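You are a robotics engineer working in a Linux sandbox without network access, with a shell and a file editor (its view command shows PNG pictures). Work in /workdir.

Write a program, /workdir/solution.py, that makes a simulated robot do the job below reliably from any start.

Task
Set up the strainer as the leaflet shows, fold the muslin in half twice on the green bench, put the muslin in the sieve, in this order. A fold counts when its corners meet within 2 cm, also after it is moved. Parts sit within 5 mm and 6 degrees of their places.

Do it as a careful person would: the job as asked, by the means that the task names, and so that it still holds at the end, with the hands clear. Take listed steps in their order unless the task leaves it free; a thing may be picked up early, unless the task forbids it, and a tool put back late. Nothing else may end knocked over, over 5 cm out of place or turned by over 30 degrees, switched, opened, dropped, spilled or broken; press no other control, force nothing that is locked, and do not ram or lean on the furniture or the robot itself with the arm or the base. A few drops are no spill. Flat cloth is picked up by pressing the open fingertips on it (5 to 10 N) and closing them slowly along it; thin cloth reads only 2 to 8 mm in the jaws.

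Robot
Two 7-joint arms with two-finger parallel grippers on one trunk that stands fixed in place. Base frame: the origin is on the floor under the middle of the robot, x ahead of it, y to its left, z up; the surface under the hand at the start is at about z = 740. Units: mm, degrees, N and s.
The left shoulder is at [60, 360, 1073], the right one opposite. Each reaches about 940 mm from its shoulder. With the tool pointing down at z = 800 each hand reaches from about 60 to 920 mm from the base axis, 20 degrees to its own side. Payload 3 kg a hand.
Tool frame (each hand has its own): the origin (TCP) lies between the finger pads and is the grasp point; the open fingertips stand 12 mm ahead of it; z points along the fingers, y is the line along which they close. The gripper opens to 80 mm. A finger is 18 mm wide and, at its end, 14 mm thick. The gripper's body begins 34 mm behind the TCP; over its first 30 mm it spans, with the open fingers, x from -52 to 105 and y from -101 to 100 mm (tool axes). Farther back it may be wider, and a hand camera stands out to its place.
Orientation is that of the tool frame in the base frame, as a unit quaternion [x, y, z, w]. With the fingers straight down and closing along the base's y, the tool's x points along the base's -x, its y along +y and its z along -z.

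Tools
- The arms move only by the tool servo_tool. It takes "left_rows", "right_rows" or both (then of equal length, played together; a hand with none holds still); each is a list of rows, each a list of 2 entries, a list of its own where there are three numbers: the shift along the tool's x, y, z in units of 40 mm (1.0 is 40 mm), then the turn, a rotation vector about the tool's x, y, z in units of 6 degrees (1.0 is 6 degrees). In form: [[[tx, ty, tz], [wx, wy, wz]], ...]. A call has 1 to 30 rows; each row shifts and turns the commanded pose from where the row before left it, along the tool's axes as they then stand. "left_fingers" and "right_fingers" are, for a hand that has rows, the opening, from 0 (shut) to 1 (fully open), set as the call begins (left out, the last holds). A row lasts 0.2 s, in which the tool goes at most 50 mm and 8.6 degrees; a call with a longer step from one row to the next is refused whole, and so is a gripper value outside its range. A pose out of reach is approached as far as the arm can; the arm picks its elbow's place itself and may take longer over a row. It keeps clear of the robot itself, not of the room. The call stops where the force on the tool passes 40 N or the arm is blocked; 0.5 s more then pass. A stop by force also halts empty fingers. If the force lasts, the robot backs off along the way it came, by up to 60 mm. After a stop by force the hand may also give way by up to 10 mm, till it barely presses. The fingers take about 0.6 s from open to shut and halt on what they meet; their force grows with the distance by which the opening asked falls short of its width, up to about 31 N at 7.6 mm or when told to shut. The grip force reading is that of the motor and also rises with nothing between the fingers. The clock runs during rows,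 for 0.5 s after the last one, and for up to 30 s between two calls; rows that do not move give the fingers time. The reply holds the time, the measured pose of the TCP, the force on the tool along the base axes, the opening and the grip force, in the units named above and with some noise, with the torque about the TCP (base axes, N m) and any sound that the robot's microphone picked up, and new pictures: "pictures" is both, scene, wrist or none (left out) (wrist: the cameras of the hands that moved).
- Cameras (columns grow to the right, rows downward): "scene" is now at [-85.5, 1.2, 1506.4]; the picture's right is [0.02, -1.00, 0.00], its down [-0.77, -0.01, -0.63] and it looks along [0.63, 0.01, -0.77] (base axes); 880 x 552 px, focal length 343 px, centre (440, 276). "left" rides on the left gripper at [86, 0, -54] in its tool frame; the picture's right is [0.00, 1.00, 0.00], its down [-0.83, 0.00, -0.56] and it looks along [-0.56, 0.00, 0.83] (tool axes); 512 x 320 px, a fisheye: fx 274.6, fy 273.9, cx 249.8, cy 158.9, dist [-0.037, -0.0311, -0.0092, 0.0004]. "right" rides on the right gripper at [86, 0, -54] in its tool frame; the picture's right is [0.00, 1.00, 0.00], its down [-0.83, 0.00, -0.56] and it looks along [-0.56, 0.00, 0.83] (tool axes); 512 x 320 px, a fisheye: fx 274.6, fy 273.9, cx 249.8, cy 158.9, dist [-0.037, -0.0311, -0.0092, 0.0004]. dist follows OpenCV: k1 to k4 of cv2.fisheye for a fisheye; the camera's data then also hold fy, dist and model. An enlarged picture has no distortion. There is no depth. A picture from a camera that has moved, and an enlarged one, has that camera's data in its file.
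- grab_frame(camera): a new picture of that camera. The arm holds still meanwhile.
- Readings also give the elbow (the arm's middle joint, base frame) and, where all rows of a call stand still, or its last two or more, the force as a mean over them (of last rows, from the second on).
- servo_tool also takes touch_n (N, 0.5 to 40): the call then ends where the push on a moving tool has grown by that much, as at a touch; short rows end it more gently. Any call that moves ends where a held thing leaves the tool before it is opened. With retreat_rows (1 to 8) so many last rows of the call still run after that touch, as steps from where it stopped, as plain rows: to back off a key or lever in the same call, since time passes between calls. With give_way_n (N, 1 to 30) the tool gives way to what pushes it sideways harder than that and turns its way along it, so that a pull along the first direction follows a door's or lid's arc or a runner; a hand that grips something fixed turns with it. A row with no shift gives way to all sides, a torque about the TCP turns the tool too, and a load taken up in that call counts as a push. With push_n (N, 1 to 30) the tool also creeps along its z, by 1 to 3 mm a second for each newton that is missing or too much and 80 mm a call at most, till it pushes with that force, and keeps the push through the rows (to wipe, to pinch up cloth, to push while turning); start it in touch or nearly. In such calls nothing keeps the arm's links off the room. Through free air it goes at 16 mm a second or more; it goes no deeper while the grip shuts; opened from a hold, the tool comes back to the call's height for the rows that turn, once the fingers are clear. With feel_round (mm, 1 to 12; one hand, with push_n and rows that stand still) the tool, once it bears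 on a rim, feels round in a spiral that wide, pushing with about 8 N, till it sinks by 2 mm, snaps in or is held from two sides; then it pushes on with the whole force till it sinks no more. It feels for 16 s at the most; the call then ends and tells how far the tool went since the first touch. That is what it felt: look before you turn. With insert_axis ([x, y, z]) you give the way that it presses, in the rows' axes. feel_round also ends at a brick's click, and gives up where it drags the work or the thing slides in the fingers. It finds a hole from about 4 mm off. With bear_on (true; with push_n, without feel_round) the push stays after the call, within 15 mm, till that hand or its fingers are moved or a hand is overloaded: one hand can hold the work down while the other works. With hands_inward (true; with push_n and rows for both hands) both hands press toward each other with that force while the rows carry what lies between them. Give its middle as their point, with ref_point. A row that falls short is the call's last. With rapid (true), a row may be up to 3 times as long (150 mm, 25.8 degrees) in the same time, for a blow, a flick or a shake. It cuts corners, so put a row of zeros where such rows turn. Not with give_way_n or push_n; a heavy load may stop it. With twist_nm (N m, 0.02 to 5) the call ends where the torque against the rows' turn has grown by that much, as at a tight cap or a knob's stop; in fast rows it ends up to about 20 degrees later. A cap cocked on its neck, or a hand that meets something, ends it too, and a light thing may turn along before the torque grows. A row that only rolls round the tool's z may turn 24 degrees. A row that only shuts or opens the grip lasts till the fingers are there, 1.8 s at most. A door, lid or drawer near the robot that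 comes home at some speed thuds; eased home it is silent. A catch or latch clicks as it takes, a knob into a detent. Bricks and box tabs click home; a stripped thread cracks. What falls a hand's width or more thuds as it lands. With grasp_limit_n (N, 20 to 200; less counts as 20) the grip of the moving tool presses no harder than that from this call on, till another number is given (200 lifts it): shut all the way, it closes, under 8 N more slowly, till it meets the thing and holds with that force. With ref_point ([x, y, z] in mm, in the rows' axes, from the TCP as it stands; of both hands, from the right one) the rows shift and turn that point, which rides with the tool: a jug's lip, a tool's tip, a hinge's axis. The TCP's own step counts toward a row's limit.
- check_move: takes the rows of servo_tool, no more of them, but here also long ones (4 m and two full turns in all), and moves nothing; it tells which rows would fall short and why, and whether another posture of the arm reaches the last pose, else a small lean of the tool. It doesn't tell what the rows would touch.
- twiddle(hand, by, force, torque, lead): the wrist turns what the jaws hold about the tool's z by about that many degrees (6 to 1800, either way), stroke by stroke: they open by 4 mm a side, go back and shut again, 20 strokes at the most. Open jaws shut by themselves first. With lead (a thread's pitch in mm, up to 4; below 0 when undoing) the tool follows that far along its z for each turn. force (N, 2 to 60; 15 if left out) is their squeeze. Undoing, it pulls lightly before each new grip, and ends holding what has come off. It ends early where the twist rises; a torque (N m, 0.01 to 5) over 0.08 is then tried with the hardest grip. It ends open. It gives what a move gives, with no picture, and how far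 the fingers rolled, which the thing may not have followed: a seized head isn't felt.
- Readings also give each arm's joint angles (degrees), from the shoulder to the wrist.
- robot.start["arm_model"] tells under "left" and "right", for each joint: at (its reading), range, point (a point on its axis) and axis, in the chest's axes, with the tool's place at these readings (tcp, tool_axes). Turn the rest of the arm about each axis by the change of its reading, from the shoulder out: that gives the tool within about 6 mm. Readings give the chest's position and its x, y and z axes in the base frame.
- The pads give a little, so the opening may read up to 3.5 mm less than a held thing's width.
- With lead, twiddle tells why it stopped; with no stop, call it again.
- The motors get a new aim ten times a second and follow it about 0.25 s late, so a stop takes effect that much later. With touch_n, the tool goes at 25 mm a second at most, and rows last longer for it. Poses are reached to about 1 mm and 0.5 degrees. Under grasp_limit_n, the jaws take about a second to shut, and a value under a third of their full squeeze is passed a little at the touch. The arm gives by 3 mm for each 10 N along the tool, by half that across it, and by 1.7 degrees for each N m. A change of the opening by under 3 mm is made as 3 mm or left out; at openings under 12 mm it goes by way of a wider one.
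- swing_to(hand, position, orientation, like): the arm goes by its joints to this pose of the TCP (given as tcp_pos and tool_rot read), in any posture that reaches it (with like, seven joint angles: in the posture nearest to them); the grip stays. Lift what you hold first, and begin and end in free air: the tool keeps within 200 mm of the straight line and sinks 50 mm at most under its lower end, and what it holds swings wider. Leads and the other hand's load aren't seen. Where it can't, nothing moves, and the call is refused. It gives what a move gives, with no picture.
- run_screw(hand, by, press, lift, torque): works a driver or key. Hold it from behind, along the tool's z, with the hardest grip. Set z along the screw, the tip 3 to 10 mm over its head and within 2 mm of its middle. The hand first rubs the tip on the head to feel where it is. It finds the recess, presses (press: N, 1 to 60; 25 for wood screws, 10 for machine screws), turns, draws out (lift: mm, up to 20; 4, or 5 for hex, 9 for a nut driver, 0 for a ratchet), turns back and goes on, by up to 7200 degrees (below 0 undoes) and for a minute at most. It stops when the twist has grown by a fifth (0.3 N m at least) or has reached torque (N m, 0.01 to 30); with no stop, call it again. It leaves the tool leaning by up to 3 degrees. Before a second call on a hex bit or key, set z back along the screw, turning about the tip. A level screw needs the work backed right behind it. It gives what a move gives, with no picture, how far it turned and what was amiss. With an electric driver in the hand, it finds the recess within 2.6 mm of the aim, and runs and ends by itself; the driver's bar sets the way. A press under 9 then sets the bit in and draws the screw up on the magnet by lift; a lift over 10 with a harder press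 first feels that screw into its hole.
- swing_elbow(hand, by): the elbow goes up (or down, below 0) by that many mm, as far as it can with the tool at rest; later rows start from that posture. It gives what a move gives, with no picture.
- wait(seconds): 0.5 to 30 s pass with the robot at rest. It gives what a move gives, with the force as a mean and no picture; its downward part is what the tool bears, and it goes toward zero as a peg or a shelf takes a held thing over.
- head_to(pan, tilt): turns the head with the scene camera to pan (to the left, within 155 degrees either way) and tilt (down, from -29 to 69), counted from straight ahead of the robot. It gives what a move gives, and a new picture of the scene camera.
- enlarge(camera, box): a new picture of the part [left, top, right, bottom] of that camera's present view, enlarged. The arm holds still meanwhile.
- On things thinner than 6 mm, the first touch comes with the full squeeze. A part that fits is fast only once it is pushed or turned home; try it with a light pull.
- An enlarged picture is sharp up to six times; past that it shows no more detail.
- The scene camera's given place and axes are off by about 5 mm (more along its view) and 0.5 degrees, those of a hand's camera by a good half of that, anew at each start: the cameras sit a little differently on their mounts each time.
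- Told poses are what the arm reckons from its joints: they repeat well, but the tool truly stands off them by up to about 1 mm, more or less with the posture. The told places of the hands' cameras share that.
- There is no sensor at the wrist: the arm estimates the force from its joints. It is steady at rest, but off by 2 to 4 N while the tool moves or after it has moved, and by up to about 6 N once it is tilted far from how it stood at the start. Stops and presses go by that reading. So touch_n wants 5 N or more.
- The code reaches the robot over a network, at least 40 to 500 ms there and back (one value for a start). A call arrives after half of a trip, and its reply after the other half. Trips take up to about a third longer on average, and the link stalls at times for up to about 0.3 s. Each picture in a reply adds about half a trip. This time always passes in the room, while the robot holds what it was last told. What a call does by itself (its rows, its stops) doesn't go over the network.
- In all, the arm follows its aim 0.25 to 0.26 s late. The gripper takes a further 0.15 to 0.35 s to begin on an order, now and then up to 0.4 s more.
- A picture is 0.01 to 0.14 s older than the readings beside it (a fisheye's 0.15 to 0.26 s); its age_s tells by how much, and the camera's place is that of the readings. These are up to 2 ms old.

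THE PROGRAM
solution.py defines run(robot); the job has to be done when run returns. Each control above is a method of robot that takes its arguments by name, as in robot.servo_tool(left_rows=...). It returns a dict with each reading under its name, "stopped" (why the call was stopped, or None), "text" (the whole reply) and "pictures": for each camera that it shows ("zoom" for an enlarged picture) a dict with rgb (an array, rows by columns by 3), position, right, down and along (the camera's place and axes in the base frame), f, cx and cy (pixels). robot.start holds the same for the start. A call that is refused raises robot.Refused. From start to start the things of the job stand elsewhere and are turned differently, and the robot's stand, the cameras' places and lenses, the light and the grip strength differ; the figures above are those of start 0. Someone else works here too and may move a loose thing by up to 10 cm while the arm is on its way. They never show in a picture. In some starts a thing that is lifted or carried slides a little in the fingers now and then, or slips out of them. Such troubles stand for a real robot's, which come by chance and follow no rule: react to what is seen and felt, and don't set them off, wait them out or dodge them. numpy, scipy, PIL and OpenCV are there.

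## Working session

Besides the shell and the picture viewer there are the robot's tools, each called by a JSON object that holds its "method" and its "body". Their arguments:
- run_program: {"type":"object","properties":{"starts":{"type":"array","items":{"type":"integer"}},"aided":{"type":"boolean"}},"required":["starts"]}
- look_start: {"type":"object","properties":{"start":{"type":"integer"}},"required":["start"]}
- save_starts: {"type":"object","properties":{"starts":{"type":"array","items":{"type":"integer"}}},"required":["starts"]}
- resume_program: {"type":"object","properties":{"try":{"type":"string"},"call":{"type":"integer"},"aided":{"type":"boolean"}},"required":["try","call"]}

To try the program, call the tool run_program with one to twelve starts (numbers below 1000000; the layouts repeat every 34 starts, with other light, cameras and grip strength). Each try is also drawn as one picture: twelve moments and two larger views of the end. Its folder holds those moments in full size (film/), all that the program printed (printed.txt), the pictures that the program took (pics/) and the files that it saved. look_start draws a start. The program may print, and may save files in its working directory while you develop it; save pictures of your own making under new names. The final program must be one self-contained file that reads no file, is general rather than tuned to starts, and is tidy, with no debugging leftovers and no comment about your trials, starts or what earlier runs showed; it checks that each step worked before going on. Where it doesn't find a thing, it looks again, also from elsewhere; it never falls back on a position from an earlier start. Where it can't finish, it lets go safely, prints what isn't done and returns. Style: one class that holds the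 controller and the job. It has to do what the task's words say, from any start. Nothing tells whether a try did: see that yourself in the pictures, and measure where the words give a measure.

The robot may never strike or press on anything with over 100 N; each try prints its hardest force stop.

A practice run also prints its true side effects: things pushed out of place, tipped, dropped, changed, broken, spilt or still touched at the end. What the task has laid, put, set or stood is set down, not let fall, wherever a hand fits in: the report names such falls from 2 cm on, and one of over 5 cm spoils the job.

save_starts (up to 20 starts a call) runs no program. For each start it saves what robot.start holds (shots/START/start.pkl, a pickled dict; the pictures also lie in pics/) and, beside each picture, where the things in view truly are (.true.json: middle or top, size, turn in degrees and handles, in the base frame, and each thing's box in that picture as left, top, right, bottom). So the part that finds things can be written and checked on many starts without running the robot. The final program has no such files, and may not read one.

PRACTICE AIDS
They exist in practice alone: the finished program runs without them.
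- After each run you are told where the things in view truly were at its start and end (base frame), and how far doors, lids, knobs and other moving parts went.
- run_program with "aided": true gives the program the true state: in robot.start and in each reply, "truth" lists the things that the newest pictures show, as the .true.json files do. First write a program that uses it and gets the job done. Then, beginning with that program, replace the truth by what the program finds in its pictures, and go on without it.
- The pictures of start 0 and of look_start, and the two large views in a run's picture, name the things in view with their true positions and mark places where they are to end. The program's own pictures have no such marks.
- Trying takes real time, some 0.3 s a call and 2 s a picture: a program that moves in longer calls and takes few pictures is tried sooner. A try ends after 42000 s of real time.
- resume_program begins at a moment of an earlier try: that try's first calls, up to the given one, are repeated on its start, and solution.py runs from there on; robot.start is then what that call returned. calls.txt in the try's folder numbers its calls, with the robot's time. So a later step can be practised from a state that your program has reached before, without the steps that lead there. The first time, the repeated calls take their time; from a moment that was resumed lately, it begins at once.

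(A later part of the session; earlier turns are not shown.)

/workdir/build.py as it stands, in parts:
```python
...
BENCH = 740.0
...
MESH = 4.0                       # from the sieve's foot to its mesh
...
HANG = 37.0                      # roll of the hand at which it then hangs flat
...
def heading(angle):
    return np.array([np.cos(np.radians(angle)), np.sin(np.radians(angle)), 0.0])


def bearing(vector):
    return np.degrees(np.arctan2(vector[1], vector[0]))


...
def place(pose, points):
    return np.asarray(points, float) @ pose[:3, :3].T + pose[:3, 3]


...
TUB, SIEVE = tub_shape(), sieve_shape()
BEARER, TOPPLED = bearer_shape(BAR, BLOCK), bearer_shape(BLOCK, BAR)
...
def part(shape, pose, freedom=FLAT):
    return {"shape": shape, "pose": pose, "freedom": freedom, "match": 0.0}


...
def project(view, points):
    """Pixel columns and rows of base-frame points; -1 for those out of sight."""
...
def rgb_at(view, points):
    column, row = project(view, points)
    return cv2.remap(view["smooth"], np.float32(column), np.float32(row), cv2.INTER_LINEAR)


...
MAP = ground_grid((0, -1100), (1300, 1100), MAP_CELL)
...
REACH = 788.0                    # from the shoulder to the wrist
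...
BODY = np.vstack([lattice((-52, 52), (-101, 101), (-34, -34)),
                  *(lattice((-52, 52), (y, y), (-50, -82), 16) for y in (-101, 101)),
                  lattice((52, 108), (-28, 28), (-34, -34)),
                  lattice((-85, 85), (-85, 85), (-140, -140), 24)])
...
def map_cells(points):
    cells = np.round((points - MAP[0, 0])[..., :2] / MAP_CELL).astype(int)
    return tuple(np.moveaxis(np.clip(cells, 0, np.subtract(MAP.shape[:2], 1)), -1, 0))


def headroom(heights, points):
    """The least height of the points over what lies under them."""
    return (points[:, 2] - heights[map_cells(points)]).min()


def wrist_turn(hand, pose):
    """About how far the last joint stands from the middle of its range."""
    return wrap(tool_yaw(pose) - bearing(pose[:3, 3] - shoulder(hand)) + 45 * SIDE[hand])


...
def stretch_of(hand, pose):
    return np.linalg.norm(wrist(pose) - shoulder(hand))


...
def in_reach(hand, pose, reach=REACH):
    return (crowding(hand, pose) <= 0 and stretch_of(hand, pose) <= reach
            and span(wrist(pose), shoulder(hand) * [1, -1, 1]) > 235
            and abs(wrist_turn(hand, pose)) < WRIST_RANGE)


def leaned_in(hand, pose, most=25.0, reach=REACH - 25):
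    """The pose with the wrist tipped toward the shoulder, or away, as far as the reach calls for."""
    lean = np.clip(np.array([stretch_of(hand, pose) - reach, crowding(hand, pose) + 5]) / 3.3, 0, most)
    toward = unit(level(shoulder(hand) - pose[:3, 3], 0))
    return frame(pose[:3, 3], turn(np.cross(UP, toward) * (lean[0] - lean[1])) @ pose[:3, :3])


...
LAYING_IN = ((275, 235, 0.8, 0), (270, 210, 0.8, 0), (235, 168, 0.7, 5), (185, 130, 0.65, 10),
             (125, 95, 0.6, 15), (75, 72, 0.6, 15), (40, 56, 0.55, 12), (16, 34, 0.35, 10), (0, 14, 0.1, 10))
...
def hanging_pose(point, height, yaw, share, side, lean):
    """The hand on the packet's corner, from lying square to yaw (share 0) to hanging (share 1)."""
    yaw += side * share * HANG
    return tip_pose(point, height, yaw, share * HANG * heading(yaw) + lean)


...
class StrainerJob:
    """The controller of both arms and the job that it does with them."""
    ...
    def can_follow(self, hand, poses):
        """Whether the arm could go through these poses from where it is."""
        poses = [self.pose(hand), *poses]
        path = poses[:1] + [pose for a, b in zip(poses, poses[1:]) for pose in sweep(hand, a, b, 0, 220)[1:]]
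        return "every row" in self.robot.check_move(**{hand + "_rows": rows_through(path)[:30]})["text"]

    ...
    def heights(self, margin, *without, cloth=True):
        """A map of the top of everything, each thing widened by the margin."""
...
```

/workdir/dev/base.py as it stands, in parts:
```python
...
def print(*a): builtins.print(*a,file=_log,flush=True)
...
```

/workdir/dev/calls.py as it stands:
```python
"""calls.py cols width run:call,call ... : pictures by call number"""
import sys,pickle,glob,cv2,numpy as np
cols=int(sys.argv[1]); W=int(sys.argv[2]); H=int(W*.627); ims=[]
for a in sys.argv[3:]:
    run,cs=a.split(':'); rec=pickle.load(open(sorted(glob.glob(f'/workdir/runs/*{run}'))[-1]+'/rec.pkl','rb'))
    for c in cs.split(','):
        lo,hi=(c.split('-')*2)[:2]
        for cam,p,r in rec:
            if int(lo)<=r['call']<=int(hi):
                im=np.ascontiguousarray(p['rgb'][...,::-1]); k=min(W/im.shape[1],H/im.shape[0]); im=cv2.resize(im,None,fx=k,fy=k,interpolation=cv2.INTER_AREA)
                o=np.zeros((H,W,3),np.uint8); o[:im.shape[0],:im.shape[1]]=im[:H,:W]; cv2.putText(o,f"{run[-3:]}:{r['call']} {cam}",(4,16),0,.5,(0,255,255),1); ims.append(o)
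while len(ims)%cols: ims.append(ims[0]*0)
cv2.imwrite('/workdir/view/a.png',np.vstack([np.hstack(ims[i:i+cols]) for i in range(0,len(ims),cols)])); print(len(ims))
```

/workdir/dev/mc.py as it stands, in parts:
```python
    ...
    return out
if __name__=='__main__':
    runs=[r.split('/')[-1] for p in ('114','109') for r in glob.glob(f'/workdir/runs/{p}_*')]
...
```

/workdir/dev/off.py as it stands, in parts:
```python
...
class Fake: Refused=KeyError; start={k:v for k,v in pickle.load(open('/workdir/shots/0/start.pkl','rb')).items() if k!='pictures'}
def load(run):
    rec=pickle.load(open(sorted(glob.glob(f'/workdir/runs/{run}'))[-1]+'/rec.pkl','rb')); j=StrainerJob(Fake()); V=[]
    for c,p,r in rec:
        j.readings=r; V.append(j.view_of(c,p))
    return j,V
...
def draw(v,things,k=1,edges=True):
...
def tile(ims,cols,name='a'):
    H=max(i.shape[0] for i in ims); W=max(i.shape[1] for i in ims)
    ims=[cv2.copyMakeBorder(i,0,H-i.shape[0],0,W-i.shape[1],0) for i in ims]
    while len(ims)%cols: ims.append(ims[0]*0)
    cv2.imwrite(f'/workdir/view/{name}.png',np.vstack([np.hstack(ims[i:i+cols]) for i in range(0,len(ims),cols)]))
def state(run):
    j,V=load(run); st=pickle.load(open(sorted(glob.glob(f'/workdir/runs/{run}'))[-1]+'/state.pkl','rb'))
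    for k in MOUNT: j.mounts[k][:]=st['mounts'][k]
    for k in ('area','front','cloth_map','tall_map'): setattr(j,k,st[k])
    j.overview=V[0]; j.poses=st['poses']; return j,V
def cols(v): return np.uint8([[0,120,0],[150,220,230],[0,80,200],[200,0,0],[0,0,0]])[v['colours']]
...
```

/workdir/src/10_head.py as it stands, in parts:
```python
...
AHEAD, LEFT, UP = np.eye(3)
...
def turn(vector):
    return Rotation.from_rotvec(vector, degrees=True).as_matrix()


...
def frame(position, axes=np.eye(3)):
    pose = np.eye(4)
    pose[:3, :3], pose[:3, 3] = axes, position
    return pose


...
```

```bash
cd /workdir && for s in 4083 4089 4090; do echo == $s; grep -Ev "mounts" runs/119_start$s/log.txt | uniq -f2 | sed -E "s,; the commanded pose.*,,; s/(survey .[^]]*.[0-9.]+ .[^]]*.[0-9.]+).*/\1/" | cut -c1-150 | head -60; done; grep -h EXTRA runs/119*/log.txt | cut -c1-220; grep -B4 "tub is not" runs/119_start4091/log.txt | cut -c1-150
```

```text
== 4083
[14 25s] survey [ 687 -312  740]0.99 [608 371 740]0.97
[15 25s] take r bearer 467 -277 759 g -62 0 
[37 57s] survey [ 687 -313  740]0.99 [608 371 740]0.97
[38 57s] take r bearer 393 100 759 g -62 0 
[61 92s] survey [ 687 -313  740]0.98 [608 371 740]0.97
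[62 92s] take l bearer 439 432 759 g -75 0 
[76 115s]   rub 2.0 [ 0.  -0.3 14.1] [-4.1 -1.7 -0.2]
[80 124s]   rub 2.6 [-1.8 -0.2  3.5] [-3.4 -1.7  0.3]
[84 133s]   held [0.  0.2 0.7] [ 1.1  4.5 -0.3]
[93 148s] survey [ 691 -317  740]0.97 [608 371 740]0.96
[94 148s] take l sieve 608 371 740 g 0 0 [538. 321.]
[112 174s] survey [ 691 -317  740]0.97 [538 321 740]0.97
[113 174s] take r sieve 538 321 740 g 0 0 
[127 198s]   held [ 4.7  0.9 -2.4] [-0.4 -0.2 -0.2]
[134 204s]   held [ 4.7  0.7 -2.5] [-0.4 -2.  -0. ]
[139 209s]   held [ 4.4  0.7 -2. ] [-0.2 -4.  -0. ]
[145 215s]   held [ 4.4  0.8 -1.6] [-0.  -4.8 -0.1]
[152 222s]   held [ 1.3 -0.2  0.5] [-0.2 -5.   0.2]
[159 233s]   seated [ 2.5 -0.9  0.1] [-0.3 -0.   0. ] m0.97
[160 233s] survey [ 691 -317  740]0.98 [ 691 -317  823]0.97
[164 245s] front 360.1 348.0
[166 250s] survey [ 691 -317  740]0.97 [ 691 -317  823]0.97
[167 250s] cloth [[465,142],[524,-87],[738,-44],[705,200]] a0.53 m62 s21 
[177 269s] survey [ 691 -317  740]0.98 [ 691 -317  823]0.97
[178 269s] cloth [[370,230],[417,-83],[728,-47],[687,260]] a0.95 m11 s15 
[190 290s] survey [ 691 -317  740]0.98 [ 691 -317  823]0.97
[191 290s] cloth [[388,236],[380,-80],[694,-84],[701,232]] a0.94 m7 s11 
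[200 311s]   jaws [2.4, 2.2]
[208 335s] survey [ 691 -317  740]0.98 [ 691 -317  823]0.97
[209 335s] cloth [[357,152],[336,-3],[652,-8],[669,153]] a0.48 m14 s7 
[223 365s]   jaws [2.4]
[228 380s] survey [ 691 -317  740]0.97 [ 691 -317  823]0.97
[229 380s] cloth [[538,158],[508,2],[660,-8],[679,150]] a0.24 m15 s12 
[244 422s] survey [ 691 -317  740]0.97 [ 691 -317  823]0.97
[245 422s] cloth [[350,78],[324,-68],[482,-100],[518,50]] a0.26 m8 s8 
[245 422s]   overhang 32
[259 452s]   jaws [3.2]
[271 484s] inspect 11
[273 489s] survey [ 691 -317  740]0.98 [ 691 -317  823]0.97
[274 490s] PRINT The job is done.
[275 490s] END
== 4089
[14 24s] survey [ 756 -397  740]0.99 [667 384 740]0.98
[15 24s] take r bearer 435 -8 759 g -62 0 
[32 50s]   rub 2.0 [-0.9  0.5 10.2] [-0.2 -0.  -0.2]
[45 71s] survey [ 756 -398  740]0.99 [667 384 740]0.98
[46 71s] take r bearer 498 -253 759 g -62 12 
[63 98s]   rub 2.0 [-0.3  1.6 10.8] [ 0.  -0.3  0.1]
[76 119s] survey [ 755 -399  740]0.98 [667 384 740]0.98
[77 119s] take r bearer 452 373 759 g -62 12 
[90 144s]   held [-0.8 -0.3  0.1] [-0.7  6.6 -0.2]
[95 148s]   held [-0.6 -0.2  0.7] [-0.7  6.3 -0.2]
[95 148s]   rub 2.0 [-23.9   7.4  12.3] [ 0.4 -0.7 -4.4]
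[99 157s]   held [-0.5  0.   8. ] [-0.7 20.6 -0.7]
[99 157s]   rub 2.6 [-27.9   6.3 -11.8] [ 0.7 14.7 -4. ]
[103 167s]   held [-0.7 -0.1  7.5] [-1.  20.7 -0.2]
[103 167s]   rub 3.4 [-24.3   3.5 -12.3] [ 0.9 14.4 -4.8]
[107 176s]   held [-0.6 -0.1  7.7] [-1.  21.   0.1]
[107 176s]   rub 4.5 [-24.6   2.  -12.6] [ 1.1 14.5 -4.5]
[118 196s]   NOT seated [-25.6   2.  -15.1] [-4.7 15.5 -2.7] m0.95
[119 196s] survey [ 815 -495  740]0.75 [667 384 740]0.98
[120 196s] take r bearer 752 -540 799 g -62 0 
[142 225s] survey [ 815 -495  740]0.79 [667 384 740]0.98
[143 225s] take l sieve 667 384 740 g 0 0 [563. 319.]
[161 251s] survey [ 815 -495  740]0.79 [563 319 740]0.98
[162 251s] take r sieve 563 319 740 g 0 0 
[175 275s]   held [-7.5  0.5 -1.9] [ 1.9 -0.9 -0. ]
[180 280s]   held [-7.6  0.  -1.6] [ 2.   0.9 -0. ]
[185 285s]   held [-7.1 -0.2 -1.4] [2.1 2.7 0. ]
[190 290s]   held [-6.4 -0.2 -1.6] [2.1 4.7 0.1]
[197 296s] PRINT Setback: the tub is not where it was seen
[205 319s] survey [ 816 -496  740]0.78 [556 319 742]0.95
[206 319s] take r sieve 556 319 742 g 0 0 
[245 376s]   NOT seated [ 5.1  2.  -0. ] [-0.3  0.   0. ] m0.95
[246 376s] survey [ 815 -495  740]0.85 [ 809 -494  823]0.95
[247 376s] take r sieve 809 -494 823 g 0 0 
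[255 387s]   held [-4.1 -0.1  4.6] [-0.1 -0.   0.1]
[259 390s]   held [-3.2 -0.1  6.2] [ 0.1  1.2 -0.3]
[265 396s]   held [-1.4 -0.5  5.2] [-0.   1.4 -0.4]
[269 401s]   held [-0.8 -0.7  5. ] [-0.1  1.6 -0.5]
[276 411s]   NOT seated [-2.6 -2.3  0. ] [-0.5 -0.  -0. ] m0.95
[277 411s] survey [ 815 -495  740]0.86 [ 811 -495  823]0.95
[278 411s] take r sieve 811 -495 823 g 0 0 
[309 448s] survey [ 815 -495  740]0.89 [ 815 -495  823]0.95
[313 459s] front 360.2 348.0
[315 464s] survey [ 815 -495  740]0.89 [ 815 -495  823]0.95
[316 464s] cloth [[457,142],[480,-174],[799,-158],[775,160]] a0.98 m6 s11 
[328 487s] survey [ 815 -495  740]0.89 [ 815 -495  823]0.95
[329 487s] cloth [[384,194],[374,-124],[692,-140],[703,180]] a0.98 m5 s11 
[338 506s]   jaws [2.2, 2.2]
[346 529s] survey [ 815 -495  740]0.89 [ 815 -495  823]0.95
[347 529s] cloth [[352,112],[330,-42],[657,-48],[674,112]] a0.49 m11 s9 
[361 560s]   jaws [2.2]
[366 575s] survey [ 815 -495  740]0.90 [ 815 -495  823]0.95
[367 575s] cloth [[528,113],[504,-38],[658,-52],[692,104]] a0.25 m10 s9 
[384 617s] survey [ 815 -495  740]0.90 [ 815 -495  823]0.95
[385 617s] cloth [[332,18],[334,-140],[498,-142],[501,15]] a0.27 m5 s7 
[385 617s]   overhang 29
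[399 646s]   jaws [3.2]
[411 682s] inspect 8
[414 688s] survey [ 815 -495  740]0.89 [ 815 -495  823]0.95
[414 688s] PRINT The job is done.
== 4090
[14 29s] survey [ 750 -447  740]0.98 [685 340 740]0.97
[15 29s] take r bearer 436 -4 759 g -62 0 
[24 45s] STOP stopped in row 5 (right hand): the held thing left the tool
[24 47s] PRINT Setback: stopped in row 5 (right hand): the held thing left the tool
[27 53s] hunt [484. -54. 812.]
[33 69s]   found [685.5 339.7 740. ] [10.3  0.   0. ] m0.98 [455.2 -33.5 759. ] [79.1 -0.   0. ] m0.95
[33 69s] survey [ 750 -447  740]0.98 [685 340 740]0.98
[34 69s] take r bearer 455 -34 759 g -62 0 
[50 100s]   rub 2.0 [-0.1  0.3  3.9] [ 0.1 -2.   0.1]
[63 125s] survey [ 751 -447  740]0.98 [685 340 740]0.97
[64 125s] take r bearer 516 -384 759 g -62 18 
[81 155s]   rub 2.0 [-0.6  0.2  9.8] [ 0.3 -0.2 -0.1]
[94 180s] survey [ 751 -446  740]0.98 [685 340 740]0.97
[95 180s] take l bearer 486 424 759 g -62 0 [436. 373.]
[111 209s] survey [ 751 -446  740]0.98 [685 340 740]0.97
[112 209s] take r bearer 436 373 759 g -62 0 
[135 254s] survey [ 751 -446  740]0.97 [685 340 740]0.97
[136 254s] take l sieve 685 340 740 g 0 0 [586. 298.]
[148 273s]   held [-0.7  0.4  4.2] [-0.2 -0.3  0.3]
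[154 285s] survey [ 751 -446  740]0.97 [584 299 740]0.97
[155 285s] take r sieve 584 299 740 g 0 0 
[183 334s] survey [ 752 -446  740]0.98 [ 752 -446  823]0.97
[187 346s] front 410.4 396.0
[189 352s] survey [ 752 -446  740]0.98 [ 752 -446  823]0.97
[190 352s] cloth [[513,94],[573,-135],[789,-93],[753,152]] a0.53 m61 s21 
[200 374s] survey [ 752 -446  740]0.98 [ 752 -446  823]0.97
[201 374s] cloth [[424,191],[462,-124],[776,-96],[742,214]] a0.95 m10 s16 
[213 400s] survey [ 752 -446  740]0.98 [ 752 -446  823]0.97
[214 400s] cloth [[435,196],[429,-118],[746,-126],[752,192]] a0.95 m6 s10 
[223 425s]   jaws [2.2, 3.0]
[231 452s] survey [ 752 -446  740]0.98 [ 752 -446  823]0.97
[232 452s] cloth [[406,114],[386,-40],[705,-48],[724,112]] a0.48 m12 s7 
[246 490s]   jaws [2.2]
[251 507s] survey [ 752 -446  740]0.98 [ 752 -446  823]0.97
[252 507s] cloth [[586,118],[554,-34],[709,-50],[745,108]] a0.24 m10 s9 
[269 552s] survey [ 752 -446  740]0.98 [ 752 -446  823]0.97
[270 552s] cloth [[382,23],[386,-132],[550,-139],[550,22]] a0.26 m5 s8 
[270 552s]   overhang 28
[284 586s]   jaws [3.3]
[296 621s] inspect 12
[299 628s] survey [ 752 -446  740]0.98 [ 752 -446  823]0.97
[299 628s] PRINT The job is done.
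[300 628s] END
[74 117s] EXTRA right hand out of reach, approached as far as the arm can row 1 (row 1: the arm would meet the robot's body; short by 5.0 mm and 0.0 degrees)
[157 294s] EXTRA right hand out of reach, approached as far as the arm can row 6 (row 6: the arm is stretched; short by 8.0 mm and 0.0 degrees)
[159 299s] EXTRA right hand out of reach, approached as far as the arm can row 5 (row 5: joint 3 at its end (1 is at the shoulder); short by 22.0 mm and 0.0 degrees)
[161 302s] EXTRA right hand out of reach, approached as far as the arm can row 1 (row 1: the arm is stretched; short by 22.0 mm and 0.0 degrees)
[162 304s] EXTRA heard thud
[163 306s] EXTRA right hand out of reach, approached as far as the arm can row 1 (row 1: the arm is stretched; short by 10.0 mm and 0.0 degrees)
[164 307s] EXTRA right hand out of reach, approached as far as the arm can row 1 (row 1: joint 3 at its end (1 is at the shoulder); short by 21.0 mm and 0.0 degrees)
[64 106s] survey [ 670 -499  740]0.94 [612 247 740]0.98 [ 670 -499  814]0.95 [ 716 -558  814]0.96 [420 245 759]0.95
[65 106s] take r bearer 420 245 759 g -62 0 
[87 145s] survey [ 670 -500  740]0.76 [612 247 740]0.98 [ 670 -500  814]0.95 [ 717 -558  814]0.96 [ 624 -441  814]0.95
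[88 145s] take r sieve 612 247 740 g 0 0 
[106 176s] PRINT Setback: the tub is not where it was seen
```

```bash
cd /workdir && cat > /tmp/t.py <<'E'
exec(open('/workdir/dev/off.py').read())
out=[]
for run,calls in (('119_start4089',(76,90,95,119)),('119_start4091',(64,87,105,106))):
    j,V=state(run); rec=pickle.load(open(f'/workdir/runs/{run}/rec.pkl','rb'))
    T=[part(TUB,j.poses[0])]+[part(BEARER,p) for p in j.poses[2:]]
    for v,(c,p,r) in zip(V,rec):
        if r['call'] in calls:
            im=draw(v,T[:1],1,False)
            if c=='scene' and r['call'] in (76,119,64,87):
                u,w=project(v,j.poses[0][:3,3]); im=im[int(w)-110:int(w)+70,int(u)-160:int(u)+128]
            out.append(cv2.resize(im,(480,300)))
tile(out,4)
E
python3 /tmp/t.py; sed -n 84,96p runs/119_start4089/calls.txt | tr '\n' ';'
```

```text
84 133.6 s servo_tool;85 134.4 s servo_tool;86 136.5 s servo_tool;87 136.6 s grab_frame;88 137.6 s servo_tool;89 144.0 s servo_tool;90 144.1 s grab_frame;91 145.2 s servo_tool;92 145.9 s servo_tool;93 147.5 s servo_tool;94 148.3 s servo_tool;95 148.4 s grab_frame;96 154.1 s servo_tool;
```

View /workdir/view/a.png

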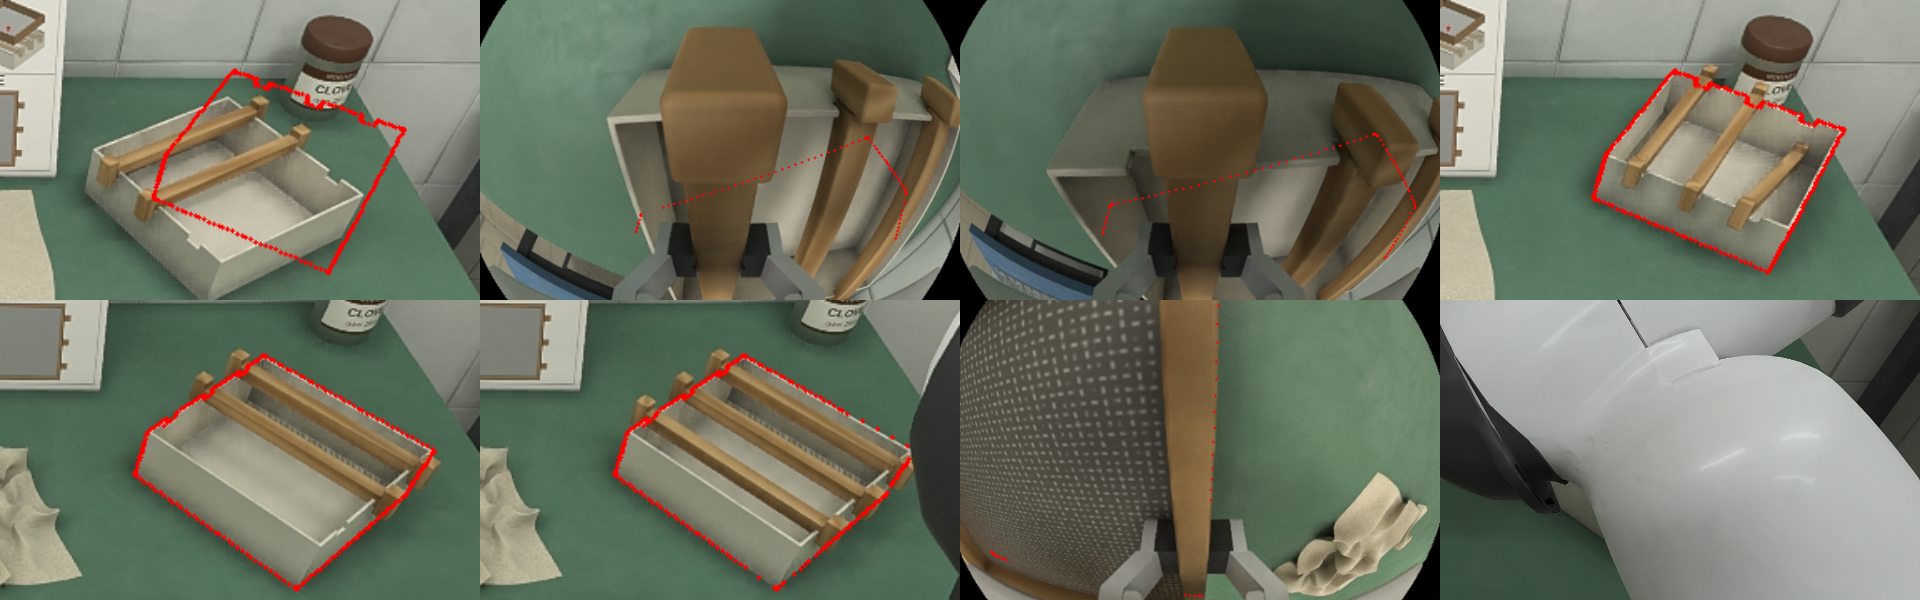

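```bash
cd /workdir && sed -n 286,385p src/10_head.py; cat > /tmp/t.py <<'E'
exec(open('/workdir/dev/off.py').read())
out=[]
run='119_start4089'
j,V=state(run); rec=pickle.load(open(f'/workdir/runs/{run}/rec.pkl','rb'))
T=[part(TUB,frame([755,-399,740],turn(UP*119)))]
for v,(c,p,r) in zip(V,rec):
    if r['call'] in (90,95,99):
        out+=[draw(v,T[:1],1,False),cols(v)]
tile(out[::2]+out[1::2],3)
E
python3 /tmp/t.py
```

```text
    rays = unit(points - eye)
    depth, colour = np.full(len(rays), np.inf), np.full(len(rays), GREEN)
    for thing in things:
        pose = thing["pose"]
        hits = first_hits(place(np.linalg.inv(pose), eye), rays @ pose[:3, :3],
                          thing["shape"]["boxes"])
        colour = np.where(hits.min(1) < depth, thing["shape"]["tones"][hits.argmin(1)], colour)
        depth = np.minimum(depth, hits.min(1))
    return depth, colour


def outline(view, thing, things):
    """Points where the thing should stand out from another colour, normals, size of a pixel."""
    pose, shape = thing["pose"], thing["shape"]
    points = place(pose, shape["edges"][:, 0])
    a, b = (shape["edges"][:, i] @ pose[:3, :3].T for i in (1, 2))
    sight = points - camera_pose(view)[:3, 3]
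    normals = unit(np.cross(np.cross(a, b), sight))
    normals *= np.sign((normals * (a + b)).sum(1))[:, None]
    keep = ((a * sight).sum(1) * (b * sight).sum(1) < 0) & (colours_at(view, points) != UNSEEN)
    points, normals, distance = points[keep], normals[keep], np.linalg.norm(sight[keep], axis=1)
    pixel = distance / view["f"]
    depth, behind = cast(view, points + (2.2 * pixel[:, None] + 0.7) * normals, things + view["hand"])
    keep = (depth > distance) & (behind != shape["colour"]) & (behind != OTHER)
    return points[keep], normals[keep], pixel[keep]


def filled(view, thing, others):
    """The share of the thing's visible surface that shows its colour."""
    edges = thing["shape"]["edges"]
    points = place(thing["pose"], edges[:, 0] - 4 * (edges[:, 1] + edges[:, 2]))
    in_front = cast(view, points, others)[0] > np.linalg.norm(points - camera_pose(view)[:3, 3], axis=1)
    colours = colours_at(view, points)[in_front]
    return ((colours == thing["shape"]["colour"]).sum() + 5) / ((colours != UNSEEN).sum() + 5)


def find_edges(view, colour, points, normals, reach):
    """How far along each normal the colour ends, and where it does end within the reach."""
    steps = np.linspace(-1.25, 1.25, 41)
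    probes = points[:, None] + normals[:, None] * (reach[:, None] * steps)[..., None]
    colours = colours_at(view, probes)
    inside = (colours == colour) * 1.0 - ((colours != colour) & (colours != UNSEEN))
    total = np.cumsum(inside, 1)
    change = (2 * total[:, 4:-4] - total[:, :-8] - total[:, 8:]) / 8
    best = np.argmax(change - 0.2 * np.abs(steps[4:-4]), 1)
    slope = (np.diff(rgb_at(view, probes), axis=1) ** 2).sum(2) ** 1.5 + 1e-6
    slope *= np.abs(np.arange(40) - 4 - best[:, None]) <= 7
    offset = slope @ (steps[1:] + steps[:-1]) / 2 / slope.sum(1) * reach
    return offset, change.max(1) > 0.7


def leverage(pose, points, normals):
    """How far the points go along their normals as the pose shifts and turns in its own axes."""
    moments = np.radians(np.cross(points - pose[:3, 3], normals))
    return np.hstack([normals @ pose[:3, :3], moments @ pose[:3, :3]])


def fit(views, movers, others=(), reaches=(16, 10, 6, 3, 3), cameras=()):
    """Move the parts, and the cameras named, till their outlines agree with the views.

    Each part's match becomes the share of the sighted points of its outline that were in place.
    """
    mounts = {view["camera"]: view["mount"] for view in views if view["camera"] in cameras}
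    slack = np.concatenate([m["freedom"] for m in movers] + [MOUNT[name] for name in mounts])
    moved = np.concatenate([np.zeros(6 * len(movers)), *mounts.values()])
    for reach in reaches:
        rows, offsets, noises = [np.zeros((0, len(slack)))], [[]], [[]]
        for index, thing in enumerate(movers):
            matched = [np.zeros(4)]
            for view in views:
                points, normals, pixel = outline(view, thing, [*movers, *others])
                if not len(points):
                    continue
                offset, found = find_edges(view, thing["shape"]["colour"], points, normals,
                                           np.maximum(reach, 4 * pixel))
                matched.append(found & (np.abs(offset) < np.maximum(2, 1.5 * pixel)))
                row = np.zeros((len(points), len(slack) // 6, 6))
                row[:, index] = leverage(thing["pose"], points, normals)
                if view["camera"] in mounts:
                    column = len(movers) + list(mounts).index(view["camera"])
                    row[:, column] = -leverage(camera_pose(view), points, normals)
                rows.append(row.reshape(len(points), -1)[found])
                offsets.append(offset[found])
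                noises.append(np.hypot(0.2, 0.5 * pixel[found]))
            thing.update(match=np.concatenate(matched).mean(), sighted=sum(map(len, matched)))
        rows, offsets, noises = np.vstack(rows), np.concatenate(offsets), np.concatenate(noises)
        step = np.zeros(len(slack))
        for scale in (reach, reach / 2, reach / 4, reach / 6, reach / 6):
            misfit = (offsets - rows @ step) / np.maximum(scale, 1.5 * noises)
            weighted = rows.T / (1 + misfit ** 2) / (3 * noises) ** 2
            step = np.linalg.solve(weighted @ rows + np.diag(slack ** -2.0),
                                   weighted @ offsets - moved / slack ** 2)
        moved += step
        steps = step.reshape(-1, 6)
        for thing, change in zip(movers, steps):
            thing["pose"] = thing["pose"] @ frame(change[:3], turn(change[3:]))
        for mount, change in zip(mounts.values(), steps[len(movers):]):
            mount += change
```

View /workdir/view/a.png

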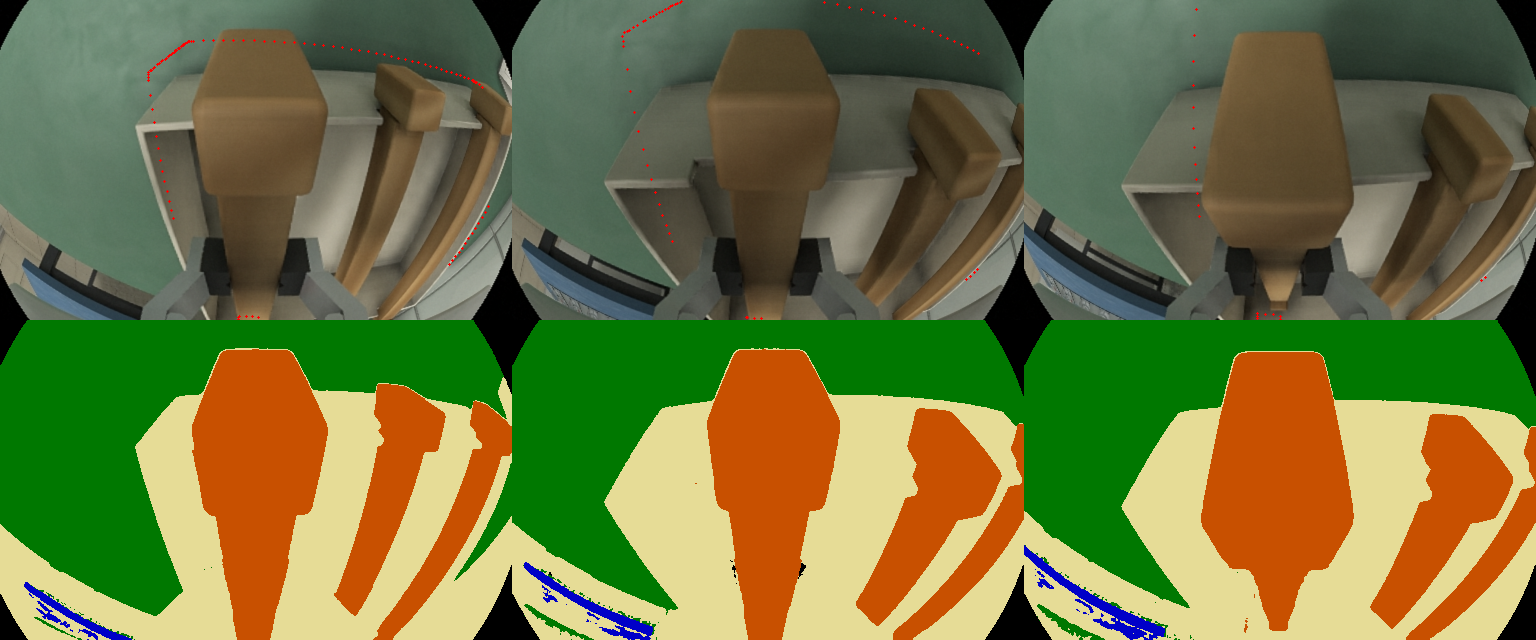

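```bash
cd /workdir && python3 dev/calls.py 4 480 119_start4090:232,252,270,273,292,294,296,300
```

```text
8
```

View /workdir/view/a.png

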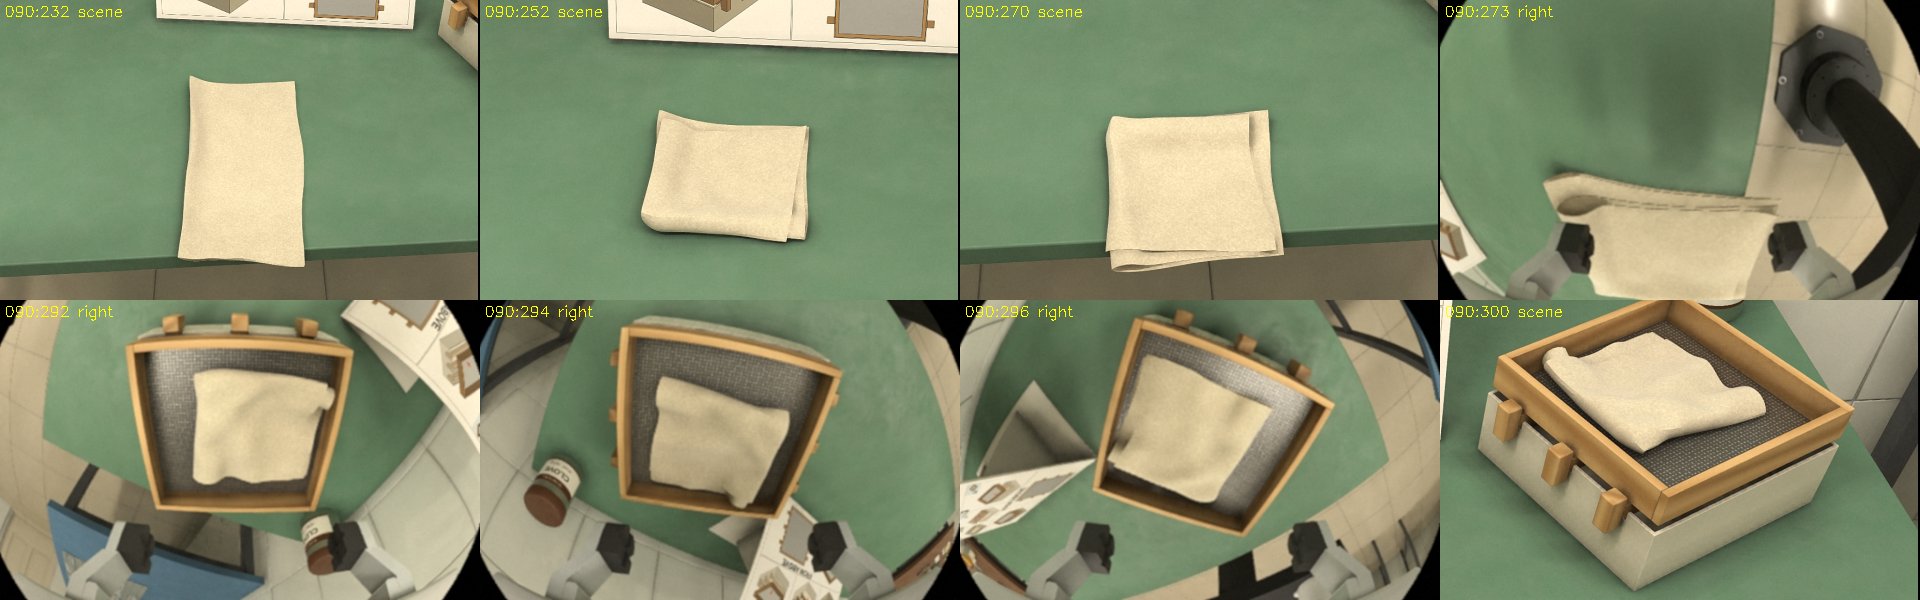

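```bash
cd /workdir && cat > dev/ways.py <<'E'
exec(open('/workdir/dev/off.py').read())
import os
def info(j):
    mesh = place(j.sieve["pose"], UP * MESH); heights = j.heights(10, j.sieve); o=[]
    for yaw, side in product(bearing(j.sieve["pose"][:3, 0]) + np.arange(0, 360, 90), (1,-1)):
        end = mesh + 75 * heading(yaw + side * (90 + HANG)); yaw -= 4 * (1 + side)
        course = heading(yaw + side * (90 + HANG))
        way = [hanging_pose(end - short * course, mesh[2] - BENCH + above, yaw, roll, side, lean * course) for short, above, roll, lean in LAYING_IN]
        strain = max(stretch_of("right", pose) for pose in way) - (REACH - 25)
        way = [leaned_in("right", pose, 20) for pose in way]
        if all(in_reach("right", pose) for pose in way):
            cr = min(headroom(heights, place(pose, BODY)) for pose in way)
            twist = abs(wrist_turn("right", way[0]) - 60)
            o.append((round(1000*(cr<0)-40*side+max(strain,0)+twist/9),side,round(bearing(course)),round(strain),round(wrist_turn('right',way[0])),round(cr)))
    return sorted(o)
if __name__=='__main__':
  for run in sorted(glob.glob('/workdir/runs/1[01][49]_*')):
    if not os.path.exists(run+'/state.pkl') or 'calls.txt' not in os.listdir(run): continue
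    j=StrainerJob(Fake()); st=pickle.load(open(run+'/state.pkl','rb'))
    for k in ('area','front','cloth_map','tall_map'): setattr(j,k,st[k])
    P=st['poses']; j.tub=part(TUB,P[0]); j.sieve=part(SIEVE,P[1]); j.bearers=[part(BEARER,p) for p in P[2:]]
    C=[l.split()[-1] for l in open(run+'/calls.txt')]; i=len(C)-1-C[::-1].index('check_move'); n=0
    while C[i-n]=='check_move': n+=1
    o=info(j)
    if P[1][2,3]>800 and (n>1 or o[0][1]<0): print(run[-4:],P[0][:2,3].round(),n,o)
E
python3 dev/ways.py
```

```text
t232 [ 746. -579.] 1 [(97, -1, -1, 56, 74, 46), (965, 1, -115, -47, 105, -16), (1042, 1, 65, 71, -44, -34), (1102, -1, -91, 51, -38, -12)]
1030 [ 752. -449.] 1 [(81, -1, -10, 40, 48, 57), (968, 1, -124, 5, 88, -14), (988, 1, 56, 14, -63, -34)]
1032 [ 718. -397.] 1 [(44, -1, -23, -1, 24, 47), (976, 1, 43, -21, -80, -34), (988, 1, -137, 26, 72, -15), (1049, -1, 67, -72, 141, -34)]
1034 [ 698. -488.] 1 [(46, -1, -42, -15, 10, 46), (977, 1, 24, -25, -93, -34), (1012, 1, -156, 52, 61, -19), (1048, -1, 48, -62, 130, -34)]
1035 [ 669. -527.] 1 [(43, -1, -31, -27, 29, 41), (142, -1, 149, 80, -134, 41), (962, 1, -145, -12, 77, -18), (975, 1, 35, -49, -75, -131), (1050, -1, 59, -106, 146, -140), (1118, -1, -121, 64, -67, -18)]
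1032 [ 716. -398.] 1 [(44, -1, -22, -3, 25, 46), (976, 1, 44, -23, -80, -34), (985, 1, -136, 23, 73, -15), (1049, -1, 68, -75, 141, -34)]
1044 [ 707. -409.] 1 [(45, -1, -33, -16, 12, 46), (48, -1, 57, -68, 132, 41), (129, -1, 147, 66, -144, 46), (977, 1, 33, -29, -91, -34), (1005, 1, -147, 44, 64, -16)]
1048 [ 746. -580.] 1 [(97, -1, -2, 55, 74, 47), (965, 1, -116, -47, 105, -15), (1041, 1, 64, 70, -44, -34), (1103, -1, -92, 52, -38, -12)]
4090 [ 752. -446.] 1 [(81, -1, -10, 39, 48, 57), (967, 1, -124, 4, 88, -14), (987, 1, 56, 14, -63, -34)]
```

```bash
cd /workdir && cat > /tmp/t.py <<'E'
exec(open('/workdir/dev/off.py').read())
out=[]
for run in ('119_start4090','114_start1032','114_start1044','114_start1048'):
    j,V=state(run); P=j.poses; j.tub=part(TUB,P[0]); j.sieve=part(SIEVE,P[1]); j.bearers=[part(BEARER,p) for p in P[2:]]
    mesh = place(j.sieve["pose"], UP * MESH); heights = j.heights(10, j.sieve)
    im=np.uint8(rgb_at(V[1],MAP)[...,::-1]).copy(); im[j.tall_map,2]=255; im[j.tall_map,0]//=2
    for yaw in bearing(j.sieve["pose"][:3, 0]) + np.arange(0, 360, 90):
        side=1; end = mesh + 75 * heading(yaw + side * (90 + HANG)); yaw -= 8
        course = heading(yaw + side * (90 + HANG))
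        if not -170<bearing(course)<-100: continue
        way = [leaned_in('right',hanging_pose(end - short * course, mesh[2] - BENCH + above, yaw, roll, side, lean * course),20) for short, above, roll, lean in LAYING_IN]
        print([round(headroom(heights,place(p,BODY))) for p in way])
        for p in way:
            B=place(p,BODY); bad=B[:,2]<heights[map_cells(B)]; im[map_cells(B[bad])]=(255,0,0)
            cv2.circle(im,np.int32(map_cells(p[:3,3])[::-1]),1,(0,0,0),-1)
            if bad.any(): print(BODY[bad].mean(0),B[bad].mean(0))
    out.append(cv2.resize(im[100:310,80:340][::-1,::-1],None,fx=1.8,fy=1.8))
tile(out,4)
E
python3 /tmp/t.py
```

```text
[65, 41, 8, -14, 100, 83, 80, 70, 48]
[ -40.44 -101.    -34.  ] [ 850.36 -254.17 1000.77]
[61, 38, 7, -15, 100, 83, 79, 70, 48]
[-48.15 -97.04 -34.  ] [ 846.88 -227.09  997.25]
[65, 40, 9, -16, 100, 83, 80, 70, 48]
[-38.13 -98.62 -34.  ] [ 870.99 -273.75 1001.17]
[66, 41, 7, -15, 111, 81, 58, 53, 41]
[-38.52 -97.04 -34.  ] [ 815.43 -380.1  1000.85]
```

View /workdir/view/a.png

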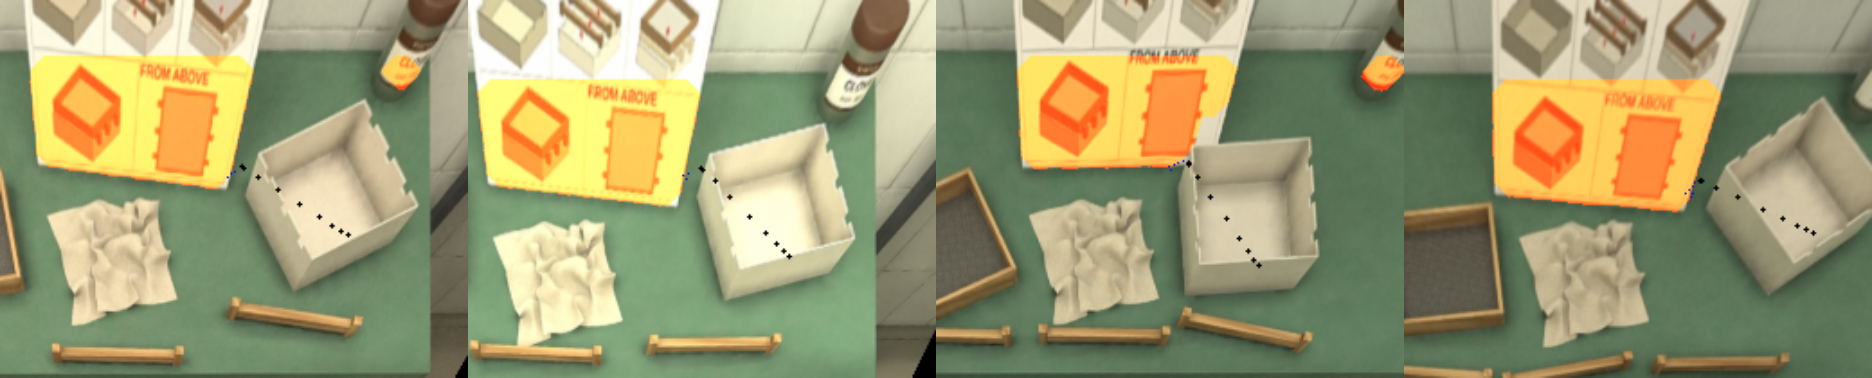

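```bash
cd /workdir && grep -Ev "survey|mounts" runs/119_start4082/log.txt | sed -n 4,24p | cut -c1-140; grep -Ev "survey|mounts" runs/119_start4080/log.txt | sed -n 3,9p | cut -c1-140; python3 - <<'E'
import pickle,numpy as np
for run,a,b in (('119_start4082',148,166),('119_start4080',66,80)):
    for c,p,r in pickle.load(open(f'/workdir/runs/{run}/rec.pkl','rb')):
        if a<=r['call']<=b: print(r['call'],c,r['right_tcp_pos'],np.round(r['right_joint angles']).astype(int).tolist())
print(pickle.load(open('/workdir/shots/0/start.pkl','rb'))['arm_model']['right']['range'])
E
```

```text
[58 108s]   rub 2.0 [-0.5  0.   9.2] [-0.1  0.3 -0. ]
[72 131s] take l bearer 391 -322 759 g -75 0 [ 365. -354.]
[90 167s] take r bearer 365 -354 759 g -62 0 
[94 175s] PRINT Setback: the bearer is not where it was seen
[97 182s] hunt [ 364. -354.  759.]
[103 196s]   found [636.3 266.2 740. ] [5.1 0.  0. ] m0.97 [ 363.9 -353.5  759. ] [-90.1  -0.    0. ] m0.97
[104 196s] take r bearer 364 -354 759 g -62 0 
[128 238s] take r sieve 636 266 740 g 0 0 
[138 256s] STOP stopped in row 11 (right hand): the held thing left the tool; the commanded pose is now the measured one
[138 259s] PRINT Setback: stopped in row 11 (right hand): the held thing left the tool; the commanded pose is now the measured one
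[141 266s] hunt [590. -41. 838.]
[147 282s]   found [598.3  11.2 740.1] [-33.6   0.    0. ] m0.99 [ 637.3 -312.9  813.9] [-18.1   0.   -0. ] m0.97
[148 282s] take r sieve 598 11 740 g 0 0 
[157 294s] EXTRA right hand out of reach, approached as far as the arm can row 6 (row 6: the arm is stretched; short by 8.0 mm and 0.0 degre
[159 299s] EXTRA right hand out of reach, approached as far as the arm can row 5 (row 5: joint 3 at its end (1 is at the shoulder); short by
[160 302s] PRINT Setback: an arm fell short of its goal
[161 302s] EXTRA right hand out of reach, approached as far as the arm can row 1 (row 1: the arm is stretched; short by 22.0 mm and 0.0 degr
[161 304s] PRINT While setting a part down: an arm fell short of its goal
[162 304s] EXTRA heard thud
[163 306s] EXTRA right hand out of reach, approached as far as the arm can row 1 (row 1: the arm is stretched; short by 10.0 mm and 0.0 degr
[164 307s] EXTRA right hand out of reach, approached as far as the arm can row 1 (row 1: joint 3 at its end (1 is at the shoulder); short by
[44 68s] take r bearer 401 216 759 g -62 0 
[58 93s]   rub 2.0 [-0.1 -1.   9.9] [0.2 0.2 0.4]
[71 111s] take r bearer 362 -492 759 g -62 24 
[74 117s] EXTRA right hand out of reach, approached as far as the arm can row 1 (row 1: the arm would meet the robot's body; short by 5.0 mm
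[74 118s] PRINT Setback: an arm fell short of its goal
[79 124s] take r bearer 362 -491 759 g -75 24 
[104 158s] take r sieve 611 241 740 g 0 0 
150 right [660.4, 105.8, 891.2] [-113, -62, 131, 66, 45, 70, -127]
152 right [658.5, 107.1, 799.5] [-116, -69, 136, 65, 47, 63, -127]
155 right [658.6, 106.3, 760.8] [-117, -73, 137, 63, 48, 60, -127]
156 scene [658.6, 106.3, 760.8] [-117, -73, 137, 63, 48, 60, -127]
166 scene [299.8, -640.4, 1120.2] [-49, -34, 0, 144, 0, 70, -70]
67 right [530.0, -547.6, 991.2] [-27, -1, 5, 133, 0, 48, -40]
69 scene [300.7, -639.6, 1119.8] [-38, -34, -10, 144, -6, 70, -64]
70 scene [300.7, -639.6, 1119.8] [-38, -34, -10, 144, -6, 70, -64]
73 right [356.0, -555.4, 894.6] [12, -20, -67, 173, -43, -1, -100]
78 scene [300.5, -639.9, 1120.4] [-49, -34, 0, 144, 0, 70, -69]
[[-164.0, 164.0], [-99.0, 99.0], [-164.0, 164.0], [6.0, 174.0], [-164.0, 164.0], [-33.0, 179.0], [-209.0, 119.0]]
```

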